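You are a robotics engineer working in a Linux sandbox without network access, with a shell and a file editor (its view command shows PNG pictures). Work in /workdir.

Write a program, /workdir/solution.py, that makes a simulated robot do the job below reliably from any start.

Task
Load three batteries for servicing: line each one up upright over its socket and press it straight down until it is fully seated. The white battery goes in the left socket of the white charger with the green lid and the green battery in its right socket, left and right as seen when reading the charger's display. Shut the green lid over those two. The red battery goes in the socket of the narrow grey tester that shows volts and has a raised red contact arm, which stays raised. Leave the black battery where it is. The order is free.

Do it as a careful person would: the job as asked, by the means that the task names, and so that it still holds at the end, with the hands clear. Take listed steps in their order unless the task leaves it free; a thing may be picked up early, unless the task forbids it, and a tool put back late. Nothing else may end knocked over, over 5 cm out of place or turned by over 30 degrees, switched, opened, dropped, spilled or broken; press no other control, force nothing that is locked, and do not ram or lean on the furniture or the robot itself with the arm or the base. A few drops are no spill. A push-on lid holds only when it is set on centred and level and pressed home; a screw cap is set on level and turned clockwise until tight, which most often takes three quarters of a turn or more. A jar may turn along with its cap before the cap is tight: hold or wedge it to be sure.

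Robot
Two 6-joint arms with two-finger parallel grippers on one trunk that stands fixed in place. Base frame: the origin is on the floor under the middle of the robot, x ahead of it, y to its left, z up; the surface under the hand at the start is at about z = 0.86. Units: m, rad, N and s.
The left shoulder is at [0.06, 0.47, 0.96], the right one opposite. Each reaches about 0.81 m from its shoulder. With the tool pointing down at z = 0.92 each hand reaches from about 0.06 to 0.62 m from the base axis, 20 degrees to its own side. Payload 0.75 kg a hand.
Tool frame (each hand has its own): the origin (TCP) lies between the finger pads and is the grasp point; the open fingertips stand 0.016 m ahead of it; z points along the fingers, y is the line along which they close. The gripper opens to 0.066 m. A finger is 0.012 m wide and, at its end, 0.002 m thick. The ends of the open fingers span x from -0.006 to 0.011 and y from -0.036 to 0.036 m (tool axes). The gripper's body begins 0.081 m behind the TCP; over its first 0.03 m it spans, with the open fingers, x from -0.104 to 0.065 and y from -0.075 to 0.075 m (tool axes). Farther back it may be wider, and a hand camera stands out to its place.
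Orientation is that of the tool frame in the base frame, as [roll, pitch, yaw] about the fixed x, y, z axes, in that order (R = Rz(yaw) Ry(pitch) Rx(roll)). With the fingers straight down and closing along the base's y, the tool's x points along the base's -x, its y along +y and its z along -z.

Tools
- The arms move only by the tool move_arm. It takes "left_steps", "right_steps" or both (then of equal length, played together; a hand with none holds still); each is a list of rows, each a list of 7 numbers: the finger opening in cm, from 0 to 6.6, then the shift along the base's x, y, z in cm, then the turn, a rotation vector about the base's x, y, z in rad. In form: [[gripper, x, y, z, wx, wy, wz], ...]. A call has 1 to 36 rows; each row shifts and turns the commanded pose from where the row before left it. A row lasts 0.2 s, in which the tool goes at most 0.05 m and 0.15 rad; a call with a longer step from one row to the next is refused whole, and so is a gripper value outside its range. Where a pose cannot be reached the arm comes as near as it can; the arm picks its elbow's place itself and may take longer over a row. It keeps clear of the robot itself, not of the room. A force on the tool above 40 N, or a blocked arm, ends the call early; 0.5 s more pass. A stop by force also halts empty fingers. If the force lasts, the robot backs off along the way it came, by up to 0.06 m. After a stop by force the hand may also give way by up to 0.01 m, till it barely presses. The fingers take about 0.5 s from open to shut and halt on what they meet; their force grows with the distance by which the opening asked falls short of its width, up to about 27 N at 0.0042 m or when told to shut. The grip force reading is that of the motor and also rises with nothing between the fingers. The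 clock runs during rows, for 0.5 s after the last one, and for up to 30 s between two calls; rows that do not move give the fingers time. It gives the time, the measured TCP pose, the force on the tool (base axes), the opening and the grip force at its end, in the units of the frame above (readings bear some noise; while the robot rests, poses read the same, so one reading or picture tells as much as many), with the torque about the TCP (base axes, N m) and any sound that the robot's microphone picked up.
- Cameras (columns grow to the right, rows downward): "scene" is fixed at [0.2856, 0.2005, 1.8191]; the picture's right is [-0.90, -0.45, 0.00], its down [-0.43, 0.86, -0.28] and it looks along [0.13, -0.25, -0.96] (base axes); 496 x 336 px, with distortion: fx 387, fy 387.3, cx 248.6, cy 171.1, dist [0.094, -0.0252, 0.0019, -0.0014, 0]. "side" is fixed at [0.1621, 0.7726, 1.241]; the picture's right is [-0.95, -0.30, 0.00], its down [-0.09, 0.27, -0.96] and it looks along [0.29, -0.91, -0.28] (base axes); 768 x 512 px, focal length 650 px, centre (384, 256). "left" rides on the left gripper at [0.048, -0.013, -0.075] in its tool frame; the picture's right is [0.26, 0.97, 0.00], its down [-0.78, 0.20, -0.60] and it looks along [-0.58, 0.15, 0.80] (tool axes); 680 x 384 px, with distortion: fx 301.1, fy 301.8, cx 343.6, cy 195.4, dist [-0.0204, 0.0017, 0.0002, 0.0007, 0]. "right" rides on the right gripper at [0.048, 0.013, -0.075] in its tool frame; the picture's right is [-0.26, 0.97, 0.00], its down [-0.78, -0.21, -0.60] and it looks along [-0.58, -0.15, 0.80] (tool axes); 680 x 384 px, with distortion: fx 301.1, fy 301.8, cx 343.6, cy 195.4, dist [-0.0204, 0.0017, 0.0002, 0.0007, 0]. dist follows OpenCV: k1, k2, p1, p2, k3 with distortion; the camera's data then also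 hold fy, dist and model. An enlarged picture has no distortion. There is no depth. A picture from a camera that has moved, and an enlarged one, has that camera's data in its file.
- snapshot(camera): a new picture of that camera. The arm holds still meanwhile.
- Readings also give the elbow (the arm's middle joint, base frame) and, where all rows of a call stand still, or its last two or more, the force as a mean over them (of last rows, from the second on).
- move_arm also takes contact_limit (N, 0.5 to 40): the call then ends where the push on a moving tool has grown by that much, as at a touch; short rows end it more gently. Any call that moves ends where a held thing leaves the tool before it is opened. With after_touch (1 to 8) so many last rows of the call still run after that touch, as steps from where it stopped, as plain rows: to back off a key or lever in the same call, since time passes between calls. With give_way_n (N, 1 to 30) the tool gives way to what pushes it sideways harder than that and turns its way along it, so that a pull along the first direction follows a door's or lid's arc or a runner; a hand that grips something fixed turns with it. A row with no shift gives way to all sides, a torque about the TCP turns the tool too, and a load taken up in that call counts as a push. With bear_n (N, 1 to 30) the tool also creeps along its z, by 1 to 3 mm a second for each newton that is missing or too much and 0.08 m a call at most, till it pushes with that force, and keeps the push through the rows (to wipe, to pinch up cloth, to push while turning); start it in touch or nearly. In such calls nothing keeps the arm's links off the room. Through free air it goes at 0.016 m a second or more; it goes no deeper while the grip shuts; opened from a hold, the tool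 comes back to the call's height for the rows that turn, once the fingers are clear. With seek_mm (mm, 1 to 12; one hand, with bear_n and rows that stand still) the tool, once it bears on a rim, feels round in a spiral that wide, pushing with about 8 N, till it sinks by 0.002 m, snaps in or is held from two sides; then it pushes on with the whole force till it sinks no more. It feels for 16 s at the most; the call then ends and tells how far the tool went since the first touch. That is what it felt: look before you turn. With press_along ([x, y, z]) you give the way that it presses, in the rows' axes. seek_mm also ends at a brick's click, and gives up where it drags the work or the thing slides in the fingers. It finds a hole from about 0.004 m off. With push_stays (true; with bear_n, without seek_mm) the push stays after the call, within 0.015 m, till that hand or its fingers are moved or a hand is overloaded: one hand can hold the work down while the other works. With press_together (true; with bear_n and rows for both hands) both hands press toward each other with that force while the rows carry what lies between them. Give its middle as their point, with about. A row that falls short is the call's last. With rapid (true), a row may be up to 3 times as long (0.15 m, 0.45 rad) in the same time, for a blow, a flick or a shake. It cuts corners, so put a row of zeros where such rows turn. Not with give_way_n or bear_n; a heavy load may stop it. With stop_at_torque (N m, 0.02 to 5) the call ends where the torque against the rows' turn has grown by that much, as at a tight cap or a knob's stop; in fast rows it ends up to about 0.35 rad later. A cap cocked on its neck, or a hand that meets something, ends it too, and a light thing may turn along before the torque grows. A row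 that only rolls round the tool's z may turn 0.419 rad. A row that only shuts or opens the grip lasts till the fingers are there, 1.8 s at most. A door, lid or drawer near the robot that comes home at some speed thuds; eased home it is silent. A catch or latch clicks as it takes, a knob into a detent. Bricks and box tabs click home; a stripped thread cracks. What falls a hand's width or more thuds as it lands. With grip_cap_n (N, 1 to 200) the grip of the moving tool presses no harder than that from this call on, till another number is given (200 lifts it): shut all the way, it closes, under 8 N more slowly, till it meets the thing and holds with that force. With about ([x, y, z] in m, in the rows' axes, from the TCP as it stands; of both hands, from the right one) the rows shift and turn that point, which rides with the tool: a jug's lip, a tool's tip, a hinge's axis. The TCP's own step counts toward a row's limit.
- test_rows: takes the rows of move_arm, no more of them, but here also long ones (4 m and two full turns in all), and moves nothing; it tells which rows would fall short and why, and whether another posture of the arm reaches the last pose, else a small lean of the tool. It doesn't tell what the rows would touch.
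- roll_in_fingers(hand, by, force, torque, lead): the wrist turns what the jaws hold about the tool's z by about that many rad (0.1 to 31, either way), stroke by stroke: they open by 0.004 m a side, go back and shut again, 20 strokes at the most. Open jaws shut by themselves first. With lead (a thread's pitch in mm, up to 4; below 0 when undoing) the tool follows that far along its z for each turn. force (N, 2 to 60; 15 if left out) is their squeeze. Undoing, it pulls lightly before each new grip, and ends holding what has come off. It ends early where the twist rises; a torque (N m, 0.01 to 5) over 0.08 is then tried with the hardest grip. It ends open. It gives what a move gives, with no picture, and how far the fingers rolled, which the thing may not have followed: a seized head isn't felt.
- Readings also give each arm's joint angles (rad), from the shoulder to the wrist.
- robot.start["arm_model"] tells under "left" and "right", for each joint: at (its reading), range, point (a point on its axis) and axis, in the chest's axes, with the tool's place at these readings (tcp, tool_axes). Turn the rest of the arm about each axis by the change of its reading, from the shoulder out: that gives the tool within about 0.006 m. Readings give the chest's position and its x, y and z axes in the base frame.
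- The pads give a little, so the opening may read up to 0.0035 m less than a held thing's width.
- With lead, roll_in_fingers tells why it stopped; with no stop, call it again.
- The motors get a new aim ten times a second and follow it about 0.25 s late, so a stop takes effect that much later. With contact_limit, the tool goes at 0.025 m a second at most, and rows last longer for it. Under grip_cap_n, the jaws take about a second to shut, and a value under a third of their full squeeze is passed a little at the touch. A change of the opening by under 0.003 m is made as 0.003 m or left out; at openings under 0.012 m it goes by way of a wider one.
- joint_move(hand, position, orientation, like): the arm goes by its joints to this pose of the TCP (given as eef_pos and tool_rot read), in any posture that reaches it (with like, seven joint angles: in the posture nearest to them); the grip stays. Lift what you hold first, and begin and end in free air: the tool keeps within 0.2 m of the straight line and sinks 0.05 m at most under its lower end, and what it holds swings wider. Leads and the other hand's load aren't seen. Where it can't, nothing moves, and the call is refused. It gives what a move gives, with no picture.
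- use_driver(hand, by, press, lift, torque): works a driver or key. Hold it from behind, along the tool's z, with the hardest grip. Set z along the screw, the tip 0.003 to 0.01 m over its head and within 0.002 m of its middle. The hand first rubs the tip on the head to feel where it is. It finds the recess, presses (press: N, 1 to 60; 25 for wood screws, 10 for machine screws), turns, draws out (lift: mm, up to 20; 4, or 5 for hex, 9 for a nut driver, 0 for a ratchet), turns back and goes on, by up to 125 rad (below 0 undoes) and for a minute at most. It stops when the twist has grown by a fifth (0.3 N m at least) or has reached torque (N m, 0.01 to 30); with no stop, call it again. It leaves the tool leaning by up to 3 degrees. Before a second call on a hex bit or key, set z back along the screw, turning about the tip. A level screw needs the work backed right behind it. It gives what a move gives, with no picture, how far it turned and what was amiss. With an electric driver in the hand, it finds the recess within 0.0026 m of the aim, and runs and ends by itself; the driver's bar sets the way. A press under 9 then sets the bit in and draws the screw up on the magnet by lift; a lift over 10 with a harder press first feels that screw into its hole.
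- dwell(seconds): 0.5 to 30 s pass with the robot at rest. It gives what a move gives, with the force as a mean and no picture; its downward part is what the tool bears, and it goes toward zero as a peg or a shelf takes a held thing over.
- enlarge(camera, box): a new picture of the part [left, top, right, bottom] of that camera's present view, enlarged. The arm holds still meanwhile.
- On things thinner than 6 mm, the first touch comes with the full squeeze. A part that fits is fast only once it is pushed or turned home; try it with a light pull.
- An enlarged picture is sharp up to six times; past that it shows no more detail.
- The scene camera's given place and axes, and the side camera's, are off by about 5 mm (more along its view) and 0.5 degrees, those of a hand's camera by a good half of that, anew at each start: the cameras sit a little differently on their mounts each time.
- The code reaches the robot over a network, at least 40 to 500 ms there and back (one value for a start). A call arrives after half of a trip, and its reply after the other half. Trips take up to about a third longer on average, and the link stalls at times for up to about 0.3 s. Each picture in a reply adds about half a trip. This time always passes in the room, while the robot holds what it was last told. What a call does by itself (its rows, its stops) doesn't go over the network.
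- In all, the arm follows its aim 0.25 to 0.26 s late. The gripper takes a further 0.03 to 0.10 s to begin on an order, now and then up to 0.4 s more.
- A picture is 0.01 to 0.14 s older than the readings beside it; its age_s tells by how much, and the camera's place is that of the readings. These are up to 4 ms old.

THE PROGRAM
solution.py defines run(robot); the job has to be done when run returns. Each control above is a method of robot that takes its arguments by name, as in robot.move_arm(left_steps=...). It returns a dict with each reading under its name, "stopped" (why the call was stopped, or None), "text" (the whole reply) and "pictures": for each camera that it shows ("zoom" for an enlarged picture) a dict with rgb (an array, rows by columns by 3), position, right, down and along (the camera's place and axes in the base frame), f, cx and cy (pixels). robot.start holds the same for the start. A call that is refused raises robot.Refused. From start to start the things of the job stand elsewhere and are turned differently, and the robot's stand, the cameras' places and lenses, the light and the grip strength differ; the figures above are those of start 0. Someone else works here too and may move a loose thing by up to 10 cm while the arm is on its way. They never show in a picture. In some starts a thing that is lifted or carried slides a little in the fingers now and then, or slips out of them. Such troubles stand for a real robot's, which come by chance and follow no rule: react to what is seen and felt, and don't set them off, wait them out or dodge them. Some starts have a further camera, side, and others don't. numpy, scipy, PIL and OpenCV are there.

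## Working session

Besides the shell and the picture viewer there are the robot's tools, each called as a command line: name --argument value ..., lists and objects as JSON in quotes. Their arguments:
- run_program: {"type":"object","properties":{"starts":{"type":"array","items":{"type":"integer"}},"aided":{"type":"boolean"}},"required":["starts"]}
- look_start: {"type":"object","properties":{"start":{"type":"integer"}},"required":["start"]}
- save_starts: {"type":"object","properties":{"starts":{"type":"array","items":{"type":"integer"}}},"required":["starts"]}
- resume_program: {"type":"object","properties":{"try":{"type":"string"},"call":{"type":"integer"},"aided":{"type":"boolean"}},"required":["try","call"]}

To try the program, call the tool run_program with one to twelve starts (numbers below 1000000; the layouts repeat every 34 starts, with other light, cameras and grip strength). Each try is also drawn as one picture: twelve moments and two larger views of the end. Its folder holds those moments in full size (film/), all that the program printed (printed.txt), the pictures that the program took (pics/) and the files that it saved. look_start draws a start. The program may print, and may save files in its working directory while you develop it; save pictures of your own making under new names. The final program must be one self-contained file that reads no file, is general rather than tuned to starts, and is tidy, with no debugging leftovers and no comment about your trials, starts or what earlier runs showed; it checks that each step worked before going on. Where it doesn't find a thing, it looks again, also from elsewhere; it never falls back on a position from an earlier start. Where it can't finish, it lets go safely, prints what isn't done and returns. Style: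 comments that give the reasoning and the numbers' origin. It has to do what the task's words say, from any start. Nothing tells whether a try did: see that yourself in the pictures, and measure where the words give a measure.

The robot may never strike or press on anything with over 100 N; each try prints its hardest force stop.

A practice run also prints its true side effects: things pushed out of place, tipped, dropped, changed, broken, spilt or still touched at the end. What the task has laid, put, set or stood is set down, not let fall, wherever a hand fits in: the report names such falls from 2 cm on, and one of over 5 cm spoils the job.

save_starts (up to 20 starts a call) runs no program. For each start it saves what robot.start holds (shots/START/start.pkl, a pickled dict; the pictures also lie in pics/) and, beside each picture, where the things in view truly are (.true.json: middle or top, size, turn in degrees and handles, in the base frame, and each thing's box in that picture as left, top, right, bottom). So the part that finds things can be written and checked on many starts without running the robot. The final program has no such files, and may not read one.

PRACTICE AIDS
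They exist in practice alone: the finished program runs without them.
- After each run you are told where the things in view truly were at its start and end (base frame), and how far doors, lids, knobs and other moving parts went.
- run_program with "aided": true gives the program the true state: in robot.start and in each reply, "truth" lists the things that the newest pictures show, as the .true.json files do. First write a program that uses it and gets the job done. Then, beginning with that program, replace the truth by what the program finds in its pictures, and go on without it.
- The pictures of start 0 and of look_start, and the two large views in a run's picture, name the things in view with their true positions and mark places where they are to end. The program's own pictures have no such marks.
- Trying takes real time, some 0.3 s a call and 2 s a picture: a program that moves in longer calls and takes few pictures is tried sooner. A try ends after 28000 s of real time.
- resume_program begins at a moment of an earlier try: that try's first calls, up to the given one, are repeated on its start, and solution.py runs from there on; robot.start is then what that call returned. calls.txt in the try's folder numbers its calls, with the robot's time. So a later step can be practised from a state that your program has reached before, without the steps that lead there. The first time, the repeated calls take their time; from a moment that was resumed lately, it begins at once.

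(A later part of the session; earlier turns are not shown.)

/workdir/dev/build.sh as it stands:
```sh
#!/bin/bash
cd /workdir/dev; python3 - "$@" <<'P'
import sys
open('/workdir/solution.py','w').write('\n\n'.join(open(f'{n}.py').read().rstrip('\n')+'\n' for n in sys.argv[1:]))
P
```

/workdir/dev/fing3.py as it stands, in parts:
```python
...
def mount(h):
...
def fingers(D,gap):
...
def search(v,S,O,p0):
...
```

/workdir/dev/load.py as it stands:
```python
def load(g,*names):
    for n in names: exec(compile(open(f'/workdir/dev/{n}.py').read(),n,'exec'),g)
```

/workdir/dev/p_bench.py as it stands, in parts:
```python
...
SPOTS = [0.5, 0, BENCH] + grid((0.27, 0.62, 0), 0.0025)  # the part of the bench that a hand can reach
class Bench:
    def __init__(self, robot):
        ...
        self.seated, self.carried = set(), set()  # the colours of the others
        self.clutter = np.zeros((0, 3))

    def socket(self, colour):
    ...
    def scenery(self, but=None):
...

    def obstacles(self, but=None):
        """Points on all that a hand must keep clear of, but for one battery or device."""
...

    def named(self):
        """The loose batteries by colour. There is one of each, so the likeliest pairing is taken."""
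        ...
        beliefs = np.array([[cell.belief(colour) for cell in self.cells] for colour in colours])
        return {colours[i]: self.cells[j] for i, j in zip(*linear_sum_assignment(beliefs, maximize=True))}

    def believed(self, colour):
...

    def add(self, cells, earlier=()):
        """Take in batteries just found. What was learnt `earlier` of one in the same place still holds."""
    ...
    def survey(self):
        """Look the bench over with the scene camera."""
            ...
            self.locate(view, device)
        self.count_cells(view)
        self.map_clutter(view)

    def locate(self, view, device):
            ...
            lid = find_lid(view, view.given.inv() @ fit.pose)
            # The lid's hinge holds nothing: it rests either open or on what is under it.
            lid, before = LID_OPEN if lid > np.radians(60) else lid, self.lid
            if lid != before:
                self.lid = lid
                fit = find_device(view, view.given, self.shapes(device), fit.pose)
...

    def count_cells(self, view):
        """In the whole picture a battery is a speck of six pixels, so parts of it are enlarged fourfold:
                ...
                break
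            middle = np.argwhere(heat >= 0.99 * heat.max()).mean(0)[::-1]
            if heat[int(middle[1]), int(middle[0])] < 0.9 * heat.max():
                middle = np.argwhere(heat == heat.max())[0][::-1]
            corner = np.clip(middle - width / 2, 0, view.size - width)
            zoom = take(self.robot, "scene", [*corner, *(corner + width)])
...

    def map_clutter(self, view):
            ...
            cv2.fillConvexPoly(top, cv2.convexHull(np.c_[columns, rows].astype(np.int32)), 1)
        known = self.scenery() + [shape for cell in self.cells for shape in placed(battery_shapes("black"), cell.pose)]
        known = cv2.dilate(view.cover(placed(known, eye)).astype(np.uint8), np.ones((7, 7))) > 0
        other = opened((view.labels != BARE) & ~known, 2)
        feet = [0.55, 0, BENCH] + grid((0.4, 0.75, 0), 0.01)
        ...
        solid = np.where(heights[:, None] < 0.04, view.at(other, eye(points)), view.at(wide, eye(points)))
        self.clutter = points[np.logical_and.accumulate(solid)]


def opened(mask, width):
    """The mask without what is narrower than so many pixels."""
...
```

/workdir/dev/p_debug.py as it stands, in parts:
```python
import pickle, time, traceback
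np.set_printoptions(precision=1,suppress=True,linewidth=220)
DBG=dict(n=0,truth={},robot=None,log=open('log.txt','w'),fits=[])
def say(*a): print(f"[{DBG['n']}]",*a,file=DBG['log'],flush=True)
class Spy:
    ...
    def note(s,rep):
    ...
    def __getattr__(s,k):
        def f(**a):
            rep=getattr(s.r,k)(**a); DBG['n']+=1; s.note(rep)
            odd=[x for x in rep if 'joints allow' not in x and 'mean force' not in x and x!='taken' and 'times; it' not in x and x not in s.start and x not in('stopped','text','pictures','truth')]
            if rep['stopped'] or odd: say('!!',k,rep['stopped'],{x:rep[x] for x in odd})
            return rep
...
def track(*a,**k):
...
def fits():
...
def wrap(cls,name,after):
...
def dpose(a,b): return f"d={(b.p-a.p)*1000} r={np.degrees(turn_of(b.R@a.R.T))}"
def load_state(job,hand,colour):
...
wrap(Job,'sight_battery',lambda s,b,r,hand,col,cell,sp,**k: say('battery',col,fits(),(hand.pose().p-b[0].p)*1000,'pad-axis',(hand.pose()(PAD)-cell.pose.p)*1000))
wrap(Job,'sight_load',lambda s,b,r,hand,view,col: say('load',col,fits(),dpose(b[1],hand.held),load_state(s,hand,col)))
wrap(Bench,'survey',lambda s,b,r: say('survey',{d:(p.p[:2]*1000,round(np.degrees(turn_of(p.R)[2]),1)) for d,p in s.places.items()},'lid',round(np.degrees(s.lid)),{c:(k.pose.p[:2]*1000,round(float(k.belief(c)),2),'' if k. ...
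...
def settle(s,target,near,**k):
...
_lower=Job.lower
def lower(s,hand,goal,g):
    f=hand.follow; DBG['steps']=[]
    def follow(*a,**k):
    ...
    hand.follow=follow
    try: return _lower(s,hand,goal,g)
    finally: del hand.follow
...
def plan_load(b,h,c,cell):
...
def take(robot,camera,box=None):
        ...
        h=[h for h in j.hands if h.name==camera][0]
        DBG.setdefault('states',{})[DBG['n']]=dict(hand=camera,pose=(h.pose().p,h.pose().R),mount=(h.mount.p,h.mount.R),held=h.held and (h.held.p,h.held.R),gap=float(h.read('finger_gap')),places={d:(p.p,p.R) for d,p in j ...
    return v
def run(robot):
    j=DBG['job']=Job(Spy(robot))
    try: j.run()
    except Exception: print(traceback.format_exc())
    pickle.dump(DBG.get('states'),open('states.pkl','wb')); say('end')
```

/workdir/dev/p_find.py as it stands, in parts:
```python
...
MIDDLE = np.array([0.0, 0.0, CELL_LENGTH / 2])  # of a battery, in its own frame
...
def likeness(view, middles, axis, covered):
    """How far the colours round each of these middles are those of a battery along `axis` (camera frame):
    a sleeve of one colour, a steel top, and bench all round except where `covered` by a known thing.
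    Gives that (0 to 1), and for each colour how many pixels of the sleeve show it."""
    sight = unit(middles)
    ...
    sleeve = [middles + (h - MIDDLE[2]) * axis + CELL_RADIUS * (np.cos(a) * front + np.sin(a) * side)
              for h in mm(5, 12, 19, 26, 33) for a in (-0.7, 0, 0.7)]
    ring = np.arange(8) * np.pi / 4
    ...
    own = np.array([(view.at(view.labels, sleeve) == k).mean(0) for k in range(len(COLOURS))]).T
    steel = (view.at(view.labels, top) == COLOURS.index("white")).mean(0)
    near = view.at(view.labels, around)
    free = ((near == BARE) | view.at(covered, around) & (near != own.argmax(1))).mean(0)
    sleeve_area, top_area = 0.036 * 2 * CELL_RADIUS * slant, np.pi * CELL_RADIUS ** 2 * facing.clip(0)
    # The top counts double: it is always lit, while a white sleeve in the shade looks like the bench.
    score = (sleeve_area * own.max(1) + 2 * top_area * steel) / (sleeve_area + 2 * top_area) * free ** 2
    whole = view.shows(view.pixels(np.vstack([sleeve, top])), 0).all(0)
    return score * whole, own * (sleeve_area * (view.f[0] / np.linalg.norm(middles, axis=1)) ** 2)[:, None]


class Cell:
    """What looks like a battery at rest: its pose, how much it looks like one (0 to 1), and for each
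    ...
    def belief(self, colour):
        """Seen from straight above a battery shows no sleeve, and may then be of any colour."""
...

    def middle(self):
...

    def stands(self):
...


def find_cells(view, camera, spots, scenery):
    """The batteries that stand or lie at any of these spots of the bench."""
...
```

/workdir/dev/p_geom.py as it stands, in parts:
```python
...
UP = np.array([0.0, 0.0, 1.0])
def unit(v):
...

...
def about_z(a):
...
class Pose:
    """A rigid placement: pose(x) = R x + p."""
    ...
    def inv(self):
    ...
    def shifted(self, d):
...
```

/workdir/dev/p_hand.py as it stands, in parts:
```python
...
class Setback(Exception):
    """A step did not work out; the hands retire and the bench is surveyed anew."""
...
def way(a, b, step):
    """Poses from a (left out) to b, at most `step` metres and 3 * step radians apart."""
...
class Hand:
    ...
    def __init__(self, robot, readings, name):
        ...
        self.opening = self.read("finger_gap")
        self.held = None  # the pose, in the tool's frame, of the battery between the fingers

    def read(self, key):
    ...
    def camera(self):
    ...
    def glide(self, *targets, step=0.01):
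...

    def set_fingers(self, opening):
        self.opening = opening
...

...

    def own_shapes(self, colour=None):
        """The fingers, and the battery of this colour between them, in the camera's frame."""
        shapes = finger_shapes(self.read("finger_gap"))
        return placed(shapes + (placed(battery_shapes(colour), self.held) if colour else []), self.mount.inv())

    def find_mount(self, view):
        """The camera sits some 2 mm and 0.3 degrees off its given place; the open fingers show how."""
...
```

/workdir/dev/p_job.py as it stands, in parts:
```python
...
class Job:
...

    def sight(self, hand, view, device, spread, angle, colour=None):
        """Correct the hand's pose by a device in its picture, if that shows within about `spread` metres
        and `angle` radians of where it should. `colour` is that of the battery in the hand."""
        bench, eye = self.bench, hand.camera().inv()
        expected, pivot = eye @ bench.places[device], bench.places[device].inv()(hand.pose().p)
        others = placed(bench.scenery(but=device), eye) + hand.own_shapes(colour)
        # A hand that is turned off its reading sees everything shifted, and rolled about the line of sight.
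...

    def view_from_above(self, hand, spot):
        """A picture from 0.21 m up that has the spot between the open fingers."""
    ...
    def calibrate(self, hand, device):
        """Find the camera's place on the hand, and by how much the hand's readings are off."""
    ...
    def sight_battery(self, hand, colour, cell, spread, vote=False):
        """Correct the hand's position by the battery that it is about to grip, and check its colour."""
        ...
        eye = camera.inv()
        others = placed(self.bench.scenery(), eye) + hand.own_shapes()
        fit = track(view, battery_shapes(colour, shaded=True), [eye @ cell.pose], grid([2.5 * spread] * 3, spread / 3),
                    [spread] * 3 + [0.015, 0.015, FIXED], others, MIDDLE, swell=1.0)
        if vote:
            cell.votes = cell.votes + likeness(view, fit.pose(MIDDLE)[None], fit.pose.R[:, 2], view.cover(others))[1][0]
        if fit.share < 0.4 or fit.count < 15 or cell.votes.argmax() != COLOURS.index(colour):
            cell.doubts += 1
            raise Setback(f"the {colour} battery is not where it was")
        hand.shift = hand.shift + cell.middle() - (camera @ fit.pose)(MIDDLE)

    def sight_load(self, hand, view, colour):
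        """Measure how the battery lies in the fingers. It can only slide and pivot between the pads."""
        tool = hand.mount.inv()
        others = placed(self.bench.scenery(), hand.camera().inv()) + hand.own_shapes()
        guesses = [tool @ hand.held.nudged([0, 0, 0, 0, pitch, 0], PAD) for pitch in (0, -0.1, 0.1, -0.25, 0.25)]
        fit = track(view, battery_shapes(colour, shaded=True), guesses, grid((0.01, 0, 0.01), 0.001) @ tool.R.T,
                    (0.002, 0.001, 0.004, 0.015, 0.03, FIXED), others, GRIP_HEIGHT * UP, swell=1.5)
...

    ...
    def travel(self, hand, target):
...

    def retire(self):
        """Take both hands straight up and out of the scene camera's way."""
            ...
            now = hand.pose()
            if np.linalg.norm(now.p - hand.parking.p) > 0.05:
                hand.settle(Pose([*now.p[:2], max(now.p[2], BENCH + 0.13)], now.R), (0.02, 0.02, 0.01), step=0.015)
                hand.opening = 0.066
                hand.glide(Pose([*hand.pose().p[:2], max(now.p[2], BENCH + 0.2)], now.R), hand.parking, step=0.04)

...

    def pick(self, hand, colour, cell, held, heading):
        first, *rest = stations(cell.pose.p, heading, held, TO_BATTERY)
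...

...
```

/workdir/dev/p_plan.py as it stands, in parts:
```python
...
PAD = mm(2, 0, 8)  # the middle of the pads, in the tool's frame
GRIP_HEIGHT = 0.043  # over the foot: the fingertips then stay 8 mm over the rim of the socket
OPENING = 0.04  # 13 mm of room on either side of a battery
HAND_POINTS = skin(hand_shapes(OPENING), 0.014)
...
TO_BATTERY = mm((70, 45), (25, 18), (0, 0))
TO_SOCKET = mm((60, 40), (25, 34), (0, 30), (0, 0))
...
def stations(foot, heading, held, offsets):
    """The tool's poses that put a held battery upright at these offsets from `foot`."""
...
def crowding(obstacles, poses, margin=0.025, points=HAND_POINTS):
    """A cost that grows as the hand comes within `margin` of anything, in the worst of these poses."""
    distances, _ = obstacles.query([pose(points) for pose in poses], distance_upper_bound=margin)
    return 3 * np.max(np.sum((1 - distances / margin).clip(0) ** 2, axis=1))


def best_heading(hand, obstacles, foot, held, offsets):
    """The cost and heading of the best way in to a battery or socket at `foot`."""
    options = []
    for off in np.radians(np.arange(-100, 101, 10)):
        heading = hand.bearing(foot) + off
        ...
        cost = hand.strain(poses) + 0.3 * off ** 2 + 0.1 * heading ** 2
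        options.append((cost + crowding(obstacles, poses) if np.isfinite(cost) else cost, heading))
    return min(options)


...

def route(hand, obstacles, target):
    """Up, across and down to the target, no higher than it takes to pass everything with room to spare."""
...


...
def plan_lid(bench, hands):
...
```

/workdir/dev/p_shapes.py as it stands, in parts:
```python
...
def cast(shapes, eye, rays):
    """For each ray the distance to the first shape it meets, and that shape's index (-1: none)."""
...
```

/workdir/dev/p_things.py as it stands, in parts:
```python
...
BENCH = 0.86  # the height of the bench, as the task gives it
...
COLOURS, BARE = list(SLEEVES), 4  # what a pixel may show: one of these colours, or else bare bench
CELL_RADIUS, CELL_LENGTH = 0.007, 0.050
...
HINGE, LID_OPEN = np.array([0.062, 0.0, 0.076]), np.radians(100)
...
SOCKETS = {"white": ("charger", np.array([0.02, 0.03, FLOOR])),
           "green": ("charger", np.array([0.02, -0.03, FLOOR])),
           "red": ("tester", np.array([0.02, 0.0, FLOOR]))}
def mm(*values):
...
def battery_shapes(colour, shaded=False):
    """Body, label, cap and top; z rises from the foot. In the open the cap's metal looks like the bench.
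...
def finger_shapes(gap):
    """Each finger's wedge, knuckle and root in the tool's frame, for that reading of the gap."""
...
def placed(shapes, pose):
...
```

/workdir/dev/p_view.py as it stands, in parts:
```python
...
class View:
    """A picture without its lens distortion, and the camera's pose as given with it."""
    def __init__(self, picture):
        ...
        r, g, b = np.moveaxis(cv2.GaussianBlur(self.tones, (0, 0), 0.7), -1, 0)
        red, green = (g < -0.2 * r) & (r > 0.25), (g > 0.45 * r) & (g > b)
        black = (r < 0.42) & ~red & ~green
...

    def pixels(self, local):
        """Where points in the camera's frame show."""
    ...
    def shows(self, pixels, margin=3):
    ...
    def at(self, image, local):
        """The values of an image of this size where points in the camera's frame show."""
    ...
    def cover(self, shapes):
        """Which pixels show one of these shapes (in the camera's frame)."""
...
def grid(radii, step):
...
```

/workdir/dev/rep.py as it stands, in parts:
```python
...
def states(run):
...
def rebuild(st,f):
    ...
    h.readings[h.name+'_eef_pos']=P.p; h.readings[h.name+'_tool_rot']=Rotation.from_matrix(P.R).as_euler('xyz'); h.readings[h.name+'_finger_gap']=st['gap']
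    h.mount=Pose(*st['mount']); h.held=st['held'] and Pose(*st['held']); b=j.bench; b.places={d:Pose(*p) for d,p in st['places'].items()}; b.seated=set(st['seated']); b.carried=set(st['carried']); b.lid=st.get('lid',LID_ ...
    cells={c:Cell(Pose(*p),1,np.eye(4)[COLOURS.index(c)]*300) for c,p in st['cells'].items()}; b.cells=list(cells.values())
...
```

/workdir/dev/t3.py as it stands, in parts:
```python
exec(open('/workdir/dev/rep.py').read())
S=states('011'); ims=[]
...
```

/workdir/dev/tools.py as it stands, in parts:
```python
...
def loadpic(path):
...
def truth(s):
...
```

View /tmp/m.png

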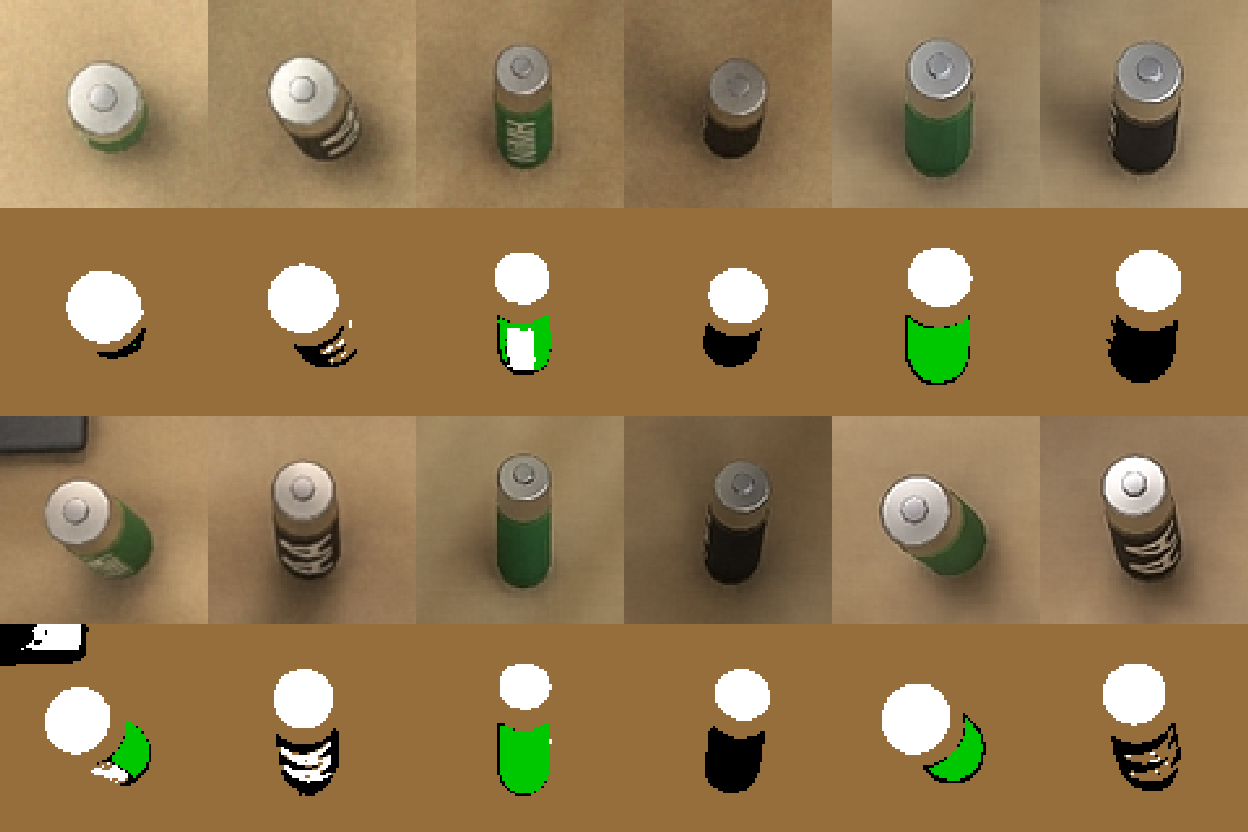

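```bash
cd /workdir; python3 - <<'E'
s=open('dev/p_view.py').read()
s=s.replace("(g > 0.45 * r) & (g > b)","(g > 0.15 * r + 0.04) & (g > b + 0.1 * r)")
open('dev/p_view.py','w').write(s)
exec(open('/workdir/dev/rep.py').read())
PAL=np.array([[255,255,255],[0,200,0],[255,0,0],[0,0,0],[150,110,60]],np.uint8)
ims=[]; labs=[]
for run,s in(('013_start28',28),('013_start0',0),('013_start5',5),('013_start7',7),('013_start30',30),('013_start11',11)):
    T=truth(s); S=states(run); st=S[min(S)][0]; off=st['places']['charger'][0]-T['charger']
    zs=[View(loadpic(f)) for f in sorted(glob.glob(f'runs/{run}/pics/*zoom.png'))[:8]]
    up=lambda a:cv2.resize(a[y-40:y+40,x-40:x+40].astype(np.uint8),None,fx=2.6,fy=2.6,interpolation=cv2.INTER_NEAREST)
    for z in zs:
        u=z.pixels(z.given.inv()(T['white']+off+MIDDLE))
        if z.shows(u,42):
            x,y=u.astype(int); ims.append(up(z.rgb)); ims.append(up(PAL[z.labels])); break
    j,h,v,c=rebuild(*S[sorted(S)[1]]); x,y=np.clip(v.pixels(h.camera().inv()(c['white'].middle())),41,600).astype(int); ims+=[up(v.rgb),up(PAL[v.labels])]
mont([ims[k::4][i] for k in range(4) for i in range(6)],6)
E
```

```text
(no output)
```

View /tmp/m.png

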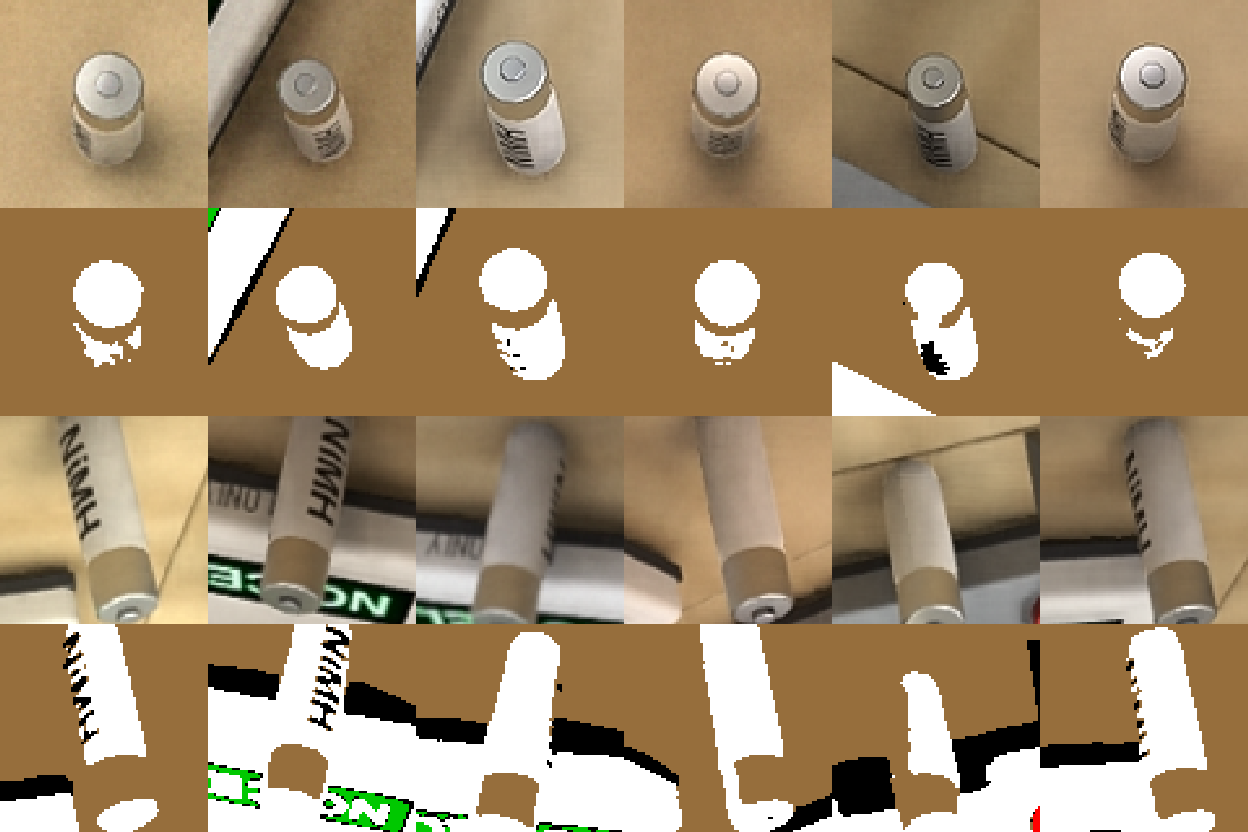

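```bash
cd /workdir/dev; python3 - <<'E'
def edit(name,*pairs):
    s=open(name).read()
    for a,b in pairs:
        assert a in s,(name,a)
        s=s.replace(a,b)
    open(name,'w').write(s)
edit('p_find.py',
("for h in mm(5, 12, 19, 26, 33) for a in (-0.7, 0, 0.7)]","for h in mm(4, 13, 22, 31) for a in (-0.95, -0.45, 0, 0.45, 0.95)]"),
("""    steel = (view""","""    # Half of a coloured sleeve may be white print, and a quarter of the white one black print.
    votes = (own * [1, 3, 3, 1.7]) ** 2
    votes *= own.sum(1, keepdims=True) / (votes.sum(1, keepdims=True) + 1e-9)
    steel = (view"""),
("(near != own.argmax(1))","(near != votes.argmax(1))"),
("sleeve_area * own.max(1)","sleeve_area * own.sum(1)"),
("return score * whole, own * (","return score * whole, votes * ("),
("Gives that (0 to 1), and for each colour how many pixels of the sleeve show it.","Gives that (0 to 1), and for each colour how many pixels of the sleeve speak for it."),
)
edit('p_bench.py',
("linear_sum_assignment(beliefs, maximize=True)","linear_sum_assignment(-np.log(beliefs))"),
("""    def obstacles(self""","""    def loose(self, but=None):
        return [shape for colour, cell in self.named().items() if cell is not but
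                for shape in placed(battery_shapes(colour), cell.pose)]

    def obstacles(self"""),
("""        known = self.scenery() + [shape for cell in self.cells for shape in placed(battery_shapes("black"), cell.pose)]
        known = cv2.dilate(view.cover(placed(known, eye)).astype(np.uint8), np.ones((7, 7))) > 0
""","""        known = view.cover(placed(self.scenery() + self.loose(), eye))
        known = cv2.dilate(known.astype(np.uint8), np.ones((7, 7))) > 0
"""),
("""        self.count_cells(view)
""","""        self.check_sockets(view)
        self.count_cells(view)
"""),
("""            # The lid's hinge holds nothing: it rests either open or on what is under it.
            lid, before = LID_OPEN if lid > np.radians(60) else lid, self.lid
            if lid != before:
""","""            # The hinge holds nothing: the lid is open, shut, or propped at 25 degrees or more on a battery.
            lid = LID_OPEN if lid > np.radians(60) else 0.0 if lid < np.radians(16) else lid
            if lid != self.lid:
"""),
("""    def count_cells(self""","""    def check_sockets(self, view):
        \"\"\"A seated battery shows its bright top where an empty socket is black.\"\"\"
        for colour in sorted(self.seated):
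            if SOCKETS[colour][0] == "tester" or self.lid == LID_OPEN:
                top = self.socket(colour) + CELL_LENGTH * UP + grid((0.004, 0.004, 0), 0.002)
                if np.mean(view.at(view.labels, view.given.inv()(top)) == COLOURS.index("white")) < 0.3:
                    print(f"The {colour} battery is not in its socket.")
                    self.seated.remove(colour)

    def count_cells(self"""),
("""            middle = np.argwhere(heat >= 0.99 * heat.max()).mean(0)[::-1]
            if heat[int(middle[1]), int(middle[0])] < 0.9 * heat.max():
                middle = np.argwhere(heat == heat.max())[0][::-1]
""","""            middle = np.unravel_index(cv2.GaussianBlur(heat, (0, 0), 5).argmax(), heat.shape)[::-1]
"""),
)
edit('p_plan.py',
("OPENING = 0.04  # 13 mm of room","OPENING = 0.036  # 11 mm of room"),
("""    return 3 * np.max(np.sum((1 - distances / margin).clip(0) ** 2, axis=1))
""","""    nearness = (1 - distances / margin).clip(0)
    return 2 * np.max(np.sum(nearness ** 2, axis=1)) + 8 * nearness.max() ** 3
"""),
("""    options = []
    for off in""","""    # Nothing should stand between the camera and the battery, either.
    sight_line = np.linspace(hand.mount.p, held(0.02 * UP), 12)[:8]
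    points, options = np.vstack([HAND_POINTS, sight_line]), []
    for off in"""),
("crowding(obstacles, poses) if np.isfinite(cost)","crowding(obstacles, poses, points=points) if np.isfinite(cost)"),
("""def route(""","""def plan_rest(bench, hand):
    \"\"\"A free spot and the heading at which to stand the held battery on the bench.\"\"\"
    obstacles = bench.obstacles()
    room = obstacles.query(bench.free + 0.01 * UP)[0]
    spots = bench.free[room >= min(0.05, 0.8 * room.max())]
    spots = spots[np.argsort(np.linalg.norm(spots - [0.42, 0.4 * hand.shoulder[1], BENCH], axis=1))[:300:10]]
    options = [(*best_heading(hand, obstacles, spot, hand.held, TO_BATTERY), spot) for spot in spots]
    cost, heading, spot = min(options, key=lambda option: option[0], default=(np.inf, None, None))
    if not np.isfinite(cost):
        raise Setback("there is no free spot for the battery")
    return spot, heading


def route("""),
)
edit('p_bench.py',
("""        self.clutter = np.zeros((0, 3))
""","""        self.clutter = self.free = np.zeros((0, 3))  # points in other things, and on the bare bench
"""),
("""        self.clutter = points[np.logical_and.accumulate(solid)]
""","""        self.clutter = points[np.logical_and.accumulate(solid)]
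        self.free = feet[view.at(opened(wood, 25) & (cv2.erode(top, np.ones((35, 35))) > 0), eye(feet))]
"""))
edit('p_hand.py',
("""    def set_fingers(""","""    def creep(self, start, target, step=0.006):
        \"\"\"Follow a line closely and slowly. When the shoulder reverses it sticks for about 25 mm of the
        way, so that the tool would dip by as much in a single move toward the robot.\"\"\"
        for pose in way(start, target, step):
            self.glide(pose, step=0.0015)
            self.settle(pose, 0.0035, step=0.002, tries=4)

    def set_fingers("""),
("""        self.held = None  # the pose, in the tool's frame, of the battery between the fingers
""","""        self.held, self.colour = None, None  # the battery between the fingers: its pose in the tool's frame
"""),
("""                self.held = None
                raise""","""                self.held, self.colour = None, None
                raise"""),
("""    def own_shapes(self, colour=None):
        \"\"\"The fingers, and the battery of this colour between them, in the camera's frame.\"\"\"
        shapes = finger_shapes(self.read("finger_gap"))
        return placed(shapes + (placed(battery_shapes(colour), self.held) if colour else []), self.mount.inv())
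""","""    def fingers(self):
        return placed(finger_shapes(self.read("finger_gap")), self.mount.inv())

    def load(self):
        return placed(battery_shapes(self.colour), self.mount.inv() @ self.held) if self.held else []
"""))
s=open('p_job.py').read()
a=s.index('    def pick(')
s=s[:a]+'''    def search(self, colour):
        """Look with the hands' cameras for a battery that the scene camera doesn't show for certain."""
        bench, cell = self.bench, self.bench.named().get(colour)
        spots = [np.array([x, y, BENCH]) for x in (0.5, 0.62) for y in np.arange(-0.4, 0.41, 0.2)]
        spots.sort(key=lambda spot: np.linalg.norm(spot - bench.socket(colour)))
        if cell and cell.belief(colour) > 0.01:
            spots.insert(0, np.array([cell.pose.p[0] + 0.03, cell.pose.p[1], BENCH]))
        for spot in spots:
            hand = self.hands[int(spot[1] < 0)]
            self.retire(but=hand)
            self.calibrate(hand, "tester" if hand.name == "left" else "charger")
            view, camera = self.view_from_above(hand, spot), hand.camera()
            bench.add(find_cells(view, camera, SPOTS, bench.scenery() + placed(hand.fingers(), camera)))
            if bench.believed(colour) > 0.15:
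                break
        self.retire()

    def pick(self, hand, colour, cell, held, heading):
        first, *rest = stations(cell.pose.p, heading, held, TO_BATTERY)
        hand.opening = OPENING
        self.travel(hand, first)
        self.sight_battery(hand, colour, cell, 0.008, vote=True)
        for pose, near in zip(rest, (0.003, 0.0015)):
            hand.settle(pose, (near, near, 0.004))
            self.sight_battery(hand, colour, cell, 0.003)
        hand.settle(rest[-1], (0.0015, 0.0015, 0.003))
        if not hand.settle(rest[-1], (0.0025, 0.0025, 0.004)):
            raise Setback(f"the hand does not get to the {colour} battery")
        hand.set_fingers(0)
        # The pads give, so that a battery of 14 mm reads as 12.
        if not 0.009 < hand.read("finger_gap") < 0.016:
            hand.set_fingers(OPENING)
            raise Setback(f"the fingers missed the {colour} battery")
        hand.held, hand.colour = hand.pose().inv() @ Pose(cell.pose.p, about_z(heading)), colour
        hand.held.p[1] += PAD[1] - hand.held(GRIP_HEIGHT * UP)[1]  # the jaws have centred it
        self.bench.cells.remove(cell)
        hand.settle(hand.pose().shifted(0.05 * UP), (0.01, 0.01, 0.012))
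        self.sight_load(hand, hand.look())

    def lower(self, hand, goal):
        """Lower the hand toward its goal in steps of 3 mm until it presses, then ease off again. The force
        reading is mostly friction, so the push counts from its value at the last free step: 5 N at the
        goal, 9 N above it. Gives how far above the goal the hand has stopped."""
        free, owed = 12.0, 0.0
        for _ in range(50):
            before = hand.pose().p[2]
            hand.follow([Pose([*goal.p[:2], before - 0.003], goal.R)])
            sunk, push = before - hand.pose().p[2], hand.read("contact_force")[2]
            height = hand.pose().p[2] - goal.p[2]
            free, owed = (max(push, 3), 0.0) if sunk > 0.002 else (free, owed + 0.003 - sunk)
            if owed > 0.005 and push > min(free + (5 if height < 0.002 else 9), 28) or height < -0.008:
                break
        hand.follow([hand.pose().shifted(min(owed, 0.015) * UP)])
        return height

    def let_go(self, hand, way_out):
        hand.held, hand.colour = None, None
        hand.set_fingers(0.034)
        hand.settle(hand.pose().shifted(0.02 * UP), (0.01, 0.01, 0.008))
        hand.glide(*way_out)

    def insert(self, hand):
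        colour, device, socket = hand.colour, SOCKETS[hand.colour][0], self.bench.socket(hand.colour)
        cost, heading = best_heading(hand, self.bench.obstacles(), socket, hand.held, TO_SOCKET)
        if not np.isfinite(cost):
            return self.stand_down(hand)

        def station(k, aside=(0, 0, 0)):
            return stations(socket + about_z(heading) @ aside, heading, hand.held, TO_SOCKET)[k]

        def look(spread, angle):
            view = hand.look()
            self.sight(hand, view, device, spread, angle)
            self.sight_load(hand, view)

        self.travel(hand, station(0))
        look(0.005, 0.02)
        hand.settle(station(1), 0.003)
        look(0.002, 0.01)
        # The camera judges distance worst, so after a landing on the rim, nearer and farther come first.
        for aside in mm((0, 0, 0), (0, 0, 0), (-2.5, 0, 0), (2.5, 0, 0), (0, -2, 0), (0, 2, 0)):
            hand.settle(station(2, aside), (0.0015, 0.0015, 0.004))
            look(0.001, 0.005)
            hand.settle(station(2, aside), (0.001, 0.001, 0.004))
            if self.lower(hand, station(3, aside)) < 0.012:
                # The picture tells whether it is the battery that has gone down, or only the fingers.
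                self.sight_load(hand, hand.look())
                if (hand.pose() @ hand.held).p[2] < socket[2] + 0.004:
                    self.bench.seated.add(colour)
                    return self.let_go(hand, [station(1), station(0)])
            hand.settle(Pose([*hand.pose().p[:2], station(2).p[2]], hand.pose().R), (0.01, 0.01, 0.004))
        raise Setback(f"the {colour} battery does not go into its socket")

    def stand_down(self, hand):
        """Stand the held battery on a free spot of the bench."""
        spot, heading = plan_rest(self.bench, hand)
        *way_out, goal = stations(spot, heading, hand.held, TO_BATTERY)
        self.travel(hand, goal.shifted(0.015 * UP))
        self.sight_load(hand, hand.look())
        self.lower(hand, stations(spot, heading, hand.held, TO_BATTERY)[-1])
        self.bench.add([Cell(Pose(spot), 1.0, 1000.0 * (np.array(COLOURS) == hand.colour))])
        self.let_go(hand, way_out[:1])

    def fetch(self, colour):
        if self.bench.believed(colour) < 0.1:
            self.search(colour)
        if self.bench.believed(colour) < 0.02:
            raise Setback(f"the {colour} battery is not to be seen")
        cell = self.bench.named()[colour]
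        hand, held, heading = plan_load(self.bench, self.hands, colour, cell)
        self.calibrate(hand, SOCKETS[colour][0])
        self.pick(hand, colour, cell, held, heading)
        return hand

    def shut_lid(self):
        hand, poses = plan_lid(self.bench, self.hands)
        self.calibrate(hand, "charger")
        self.travel(hand, poses[0])
        self.sight(hand, hand.look(), "charger", 0.005, 0.02)
        hand.settle(poses[1], 0.003)
        self.sight(hand, hand.look(), "charger", 0.002, 0.01)
        hand.settle(poses[1], 0.003)
        for start, target in zip(poses[1:], poses[2:]):
            hand.creep(start, target)

    def run(self):
        for _ in range(9):
            try:
                self.retire()
                self.bench.carried = {hand.colour for hand in self.hands if hand.held}
                self.bench.survey()
                left = [colour for colour in SOCKETS if colour not in self.bench.seated]
                holder = next((hand for hand in self.hands if hand.held), None)
                if holder or left:
                    self.insert(holder or self.fetch(left[0]))
                elif self.bench.lid > 0:
                    self.shut_lid()
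                else:
                    return
            except Setback as reason:
                print(reason)


def run(robot):
    Job(robot).run()
'''
open('p_job.py','w').write(s)
edit('p_job.py',
("def sight(self, hand, view, device, spread, angle, colour=None):","def sight(self, hand, view, device, spread, angle):"),
(" `colour` is that of the battery in the hand.",""),
("placed(bench.scenery(but=device), eye) + hand.own_shapes(colour)","placed(bench.scenery(but=device) + bench.loose(), eye) + hand.fingers() + hand.load()"),
("placed(self.bench.scenery(), eye) + hand.own_shapes()","placed(self.bench.scenery() + self.bench.loose(but=cell), eye) + hand.fingers()"),
("placed(self.bench.scenery(), hand.camera().inv()) + hand.own_shapes()","placed(self.bench.scenery(), hand.camera().inv()) + hand.fingers()"),
("def sight_load(self, hand, view, colour):","def sight_load(self, hand, view):"),
("track(view, battery_shapes(colour, shaded=True), guesses,","track(view, battery_shapes(hand.colour, shaded=True), guesses,"),
("""        if vote:
            cell.votes = cell.votes + likeness(view, fit.pose(MIDDLE)[None], fit.pose.R[:, 2], view.cover(others))[1][0]
        if fit.share < 0.4 or fit.count < 15 or cell.votes.argmax() != COLOURS.index(colour):
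            cell.doubts += 1
            raise Setback(f"the {colour} battery is not where it was")
""","""        if fit.share < 0.4 or fit.count < 15:
            cell.doubts += 1
            raise Setback(f"the {colour} battery is not where it was")
        if vote:
            _, votes = likeness(view, fit.pose(MIDDLE)[None], fit.pose.R[:, 2], view.cover(others))
            cell.votes = cell.votes + votes[0]
            if COLOURS[cell.votes.argmax()] != colour:
                raise Setback(f"what was taken for the {colour} battery is of another colour")
"""),
("""    def retire(self):""","""    def retire(self, but=None):"""),
("if np.linalg.norm(now.p - hand.parking.p) > 0.05:","if hand is not but and np.linalg.norm(now.p - hand.parking.p) > 0.05:"),
("""                hand.opening = 0.066
""","""                hand.opening = 0 if hand.held else 0.066
"""),
)
edit('p_debug.py',
("wrap(Job,'sight_load',lambda s,b,r,hand,view,col: say('load',col,fits(),dpose(b[1],hand.held),load_state(s,hand,col)))","wrap(Job,'sight_load',lambda s,b,r,hand,view: say('load',hand.colour,fits(),dpose(b[1],hand.held),load_state(s,hand,hand.colour)))"),
("def lower(s,hand,goal,g):","def lower(s,hand,goal):"),("_lower(s,hand,goal,g)","_lower(s,hand,goal)"),
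("held=h.held and (h.held.p,h.held.R),","colour=h.colour,held=h.held and (h.held.p,h.held.R),"),
("rep=getattr(s.r,k)(**a); DBG['n']+=1; s.note(rep)","""rep=getattr(s.r,k)(**a); DBG['n']+=1
            if DBG.get('job'): DBG['job'].hands[0].readings.update(rep)
            s.note(rep); DBG.setdefault('calls',[]).append((k,a,{x:v for x,v in rep.items() if x not in('pictures','text')}))"""),
("pickle.dump(DBG.get('states'),open('states.pkl','wb'));","pickle.dump(DBG.get('states'),open('states.pkl','wb')); pickle.dump(DBG.get('calls'),open('calls.pkl','wb'));"),
("    try: j.run()","    j.bench.seated=set(SEATED)\n    try: j.run()"),
("import pickle, time, traceback","import pickle, time, traceback\nSEATED=[]"),
)
edit('rep.py',("h.mount=Pose(*st['mount']);","h.colour=st.get('colour') or next(iter(st['carried']),None); h.mount=Pose(*st['mount']);"))
E
cat > ed.py <<'E'
def edit(name,*pairs):
    name='/workdir/dev/'+name; s=open(name).read()
    for a,b in pairs:
        assert a in s,(name,a)
        s=s.replace(a,b)
    open(name,'w').write(s)
E
cat > t4.py <<'E'
exec(open('/workdir/dev/rep.py').read())
for run in sys.argv[1:]:
    s=int(run.split('start')[1])%34; T=truth(s); S=states(run); st=S[min(S)][0]; off=st['places']['charger'][0]-T['charger']
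    j,h,v,c=rebuild(*S[min(S)]); B=j.bench; out=[]
    def rep(v,cam,cells,sc):
        o=[]
        for k in cells:
            col=min(COLOURS,key=lambda c:np.linalg.norm(T[c]+off-k.pose.p)); d=np.linalg.norm(T[col]+off-k.pose.p)
            o.append(f"{col[0]}{k.belief(col):.2f}/q{k.quality:.2f}"+(f"({d*1000:.0f}mm)" if d>.004 else '')+('' if k.stands() else 'LY') if d<.03 else f"FALSE{COLOURS[k.votes.argmax()][0]}{k.quality:.2f}{'' if k.stands() else 'LY'}")
        for col in COLOURS:
            p=cam.inv()(T[col]+off+[[0,0,0],[0,0,.05]])
            if v.shows(v.pixels(p),12).all() and (cast(placed(sc,cam.inv()),np.zeros(3),unit(p))[0]>np.linalg.norm(p,axis=1)).all() and not any(np.linalg.norm(T[col]+off-k.pose.p)<.03 for k in cells): o.append('MISS'+col[0])
        return ' '.join(o)
    first=int(os.path.basename(S[min(S)][1]).split('_')[0])
    for f in sorted(glob.glob(f'runs/{run}/pics/*zoom.png')):
        if int(os.path.basename(f).split('_')[0])<first:
            z=View(loadpic(f)); out.append(rep(z,z.given,find_cells(z,z.given,SPOTS,B.scenery()),B.scenery()))
    h.find_mount(v); j.sight(h,v,'charger',.008,.05); cam=h.camera(); sc=B.scenery()+placed(h.fingers(),cam); t=time.time()
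    print(run,' | '.join(out),'|| hand:',rep(v,cam,find_cells(v,cam,SPOTS,sc),sc),round(time.time()-t))
E
cd ..; (python3 dev/t4.py 013_start0 013_start5 013_start7 > /tmp/a.txt 2>&1 &  python3 dev/t4.py 013_start11 013_start28 013_start30 012_start2 > /tmp/b.txt 2>&1; wait); cat /tmp/a.txt /tmp/b.txt
```

```text
013_start0 r0.75/q0.83 | w0.70/q0.77 b0.65/q0.71 | g0.87/q0.95 |  |  |  |  |  |  |  || hand: g0.60/q0.74(11mm)LY w0.43/q0.48 g0.26/q0.30(21mm)LY 9
013_start5 g0.86/q0.90 b0.67/q0.71 w0.74/q0.78 |  | r0.78/q0.85 || hand: w0.36/q0.40 FALSEw0.34LY 15
013_start7  | w0.50/q0.56 b0.71/q0.84 | r0.85/q0.90 |  | g0.70/q0.78 || hand: FALSEb0.33LY 12
013_start11 r0.77/q0.82 | b0.70/q0.78 w0.30/q0.39 | g0.79/q0.86 || hand: r0.81/q0.92 FALSEr0.47LY w0.57/q0.65 g0.85/q0.93 7
013_start28 r0.88/q0.91 | w0.46/q0.55 b0.59/q0.70 |  |  | g0.51/q0.71 |  |  |  | r0.88/q0.92 | r0.90/q0.93 || hand: FALSEb0.30LY 7
013_start30 g0.91/q0.96 | w0.59/q0.68 b0.86/q0.92 | r0.70/q0.79(4mm) || hand: g0.81/q0.90 w0.32/q0.35 FALSEb0.31LY 9
012_start2 g0.65/q0.70 b0.63/q0.70 | r0.27/q0.31(4mm) | w0.63/q0.73 || hand:  10
```

```bash
cd /workdir; ls; ls dev; wc -l dev/p_*.py; cat dev/mk.sh; cat dev/p_head.py dev/p_geom.py
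```

```text
dev
lay.py
lay2.py
pics
runs
shots
solution.py
start0
an1.py
an2.py
base0.py
batfit.py
build.sh
ed.py
fing.py
fing2.py
fing3.py
fitdims.py
genfit.py
good_012.py
kin.py
lg.sh
load.py
mk.sh
mont.py
p_bench.py
p_debug.py
p_find.py
p_geom.py
p_hand.py
p_head.py
p_job.py
p_plan.py
p_shapes.py
p_things.py
p_view.py
rep.py
t2.py
t3.py
t4.py
t_bench.py
t_find.py
t_plan.py
tools.py
x1.py
x2.py
x3.py
  148 dev/p_bench.py
   92 dev/p_debug.py
  119 dev/p_find.py
   55 dev/p_geom.py
  144 dev/p_hand.py
   11 dev/p_head.py
  235 dev/p_job.py
  116 dev/p_plan.py
  108 dev/p_shapes.py
   84 dev/p_things.py
  221 dev/p_view.py
 1333 total
#!/bin/bash
/workdir/dev/build.sh p_head p_geom p_shapes p_view p_things p_hand p_find p_bench p_plan p_job "$@"; python3 -c "import ast;ast.parse(open('/workdir/solution.py').read())"; python3 -m pyflakes /workdir/solution.py 2>/dev/null | head
import collections
import copy
import itertools

import cv2
import numpy as np
from scipy.linalg import block_diag
from scipy.ndimage import gaussian_filter1d
from scipy.optimize import linear_sum_assignment
from scipy.spatial import ConvexHull, cKDTree
from scipy.spatial.transform import Rotation
# ----------------------------------------------------------------------------------------------
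# Geometry
# ----------------------------------------------------------------------------------------------
UP = np.array([0.0, 0.0, 1.0])


def unit(v):
    v = np.asarray(v, float)
    return v / np.maximum(np.linalg.norm(v, axis=-1, keepdims=True), 1e-12)


def turn(vector):
    return Rotation.from_rotvec(vector).as_matrix()


def turn_of(matrix):
    return Rotation.from_matrix(matrix).as_rotvec()


def about_y(a):
    return np.array([[np.cos(a), 0, np.sin(a)], [0, 1, 0], [-np.sin(a), 0, np.cos(a)]])


def about_z(a):
    return np.array([[np.cos(a), -np.sin(a), 0], [np.sin(a), np.cos(a), 0], [0, 0, 1]])


def turn_between(a, b):
    """The shortest turn that takes direction a to direction b."""
    axis = np.cross(a, b)
    return turn(unit(axis) * np.arctan2(np.linalg.norm(axis), np.dot(a, b)))


class Pose:
    """A rigid placement: pose(x) = R x + p."""

    def __init__(self, p=(0, 0, 0), R=np.eye(3)):
        self.p, self.R = np.array(p, float), np.array(R, float)

    def __call__(self, points):
        return np.asarray(points, float) @ self.R.T + self.p

    def __matmul__(self, other):
        return Pose(self(other.p), self.R @ other.R)

    def inv(self):
        return Pose(-self.R.T @ self.p, self.R.T)

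    def shifted(self, d):
        return Pose(self.p + d, self.R)

    def nudged(self, step, pivot):
        """Shifted by step[:3] and turned by the rotation vector step[3:] about the point pivot."""
        R = turn(step[3:])
        return Pose(pivot + R @ (self.p - pivot) + step[:3], R @ self.R)
```

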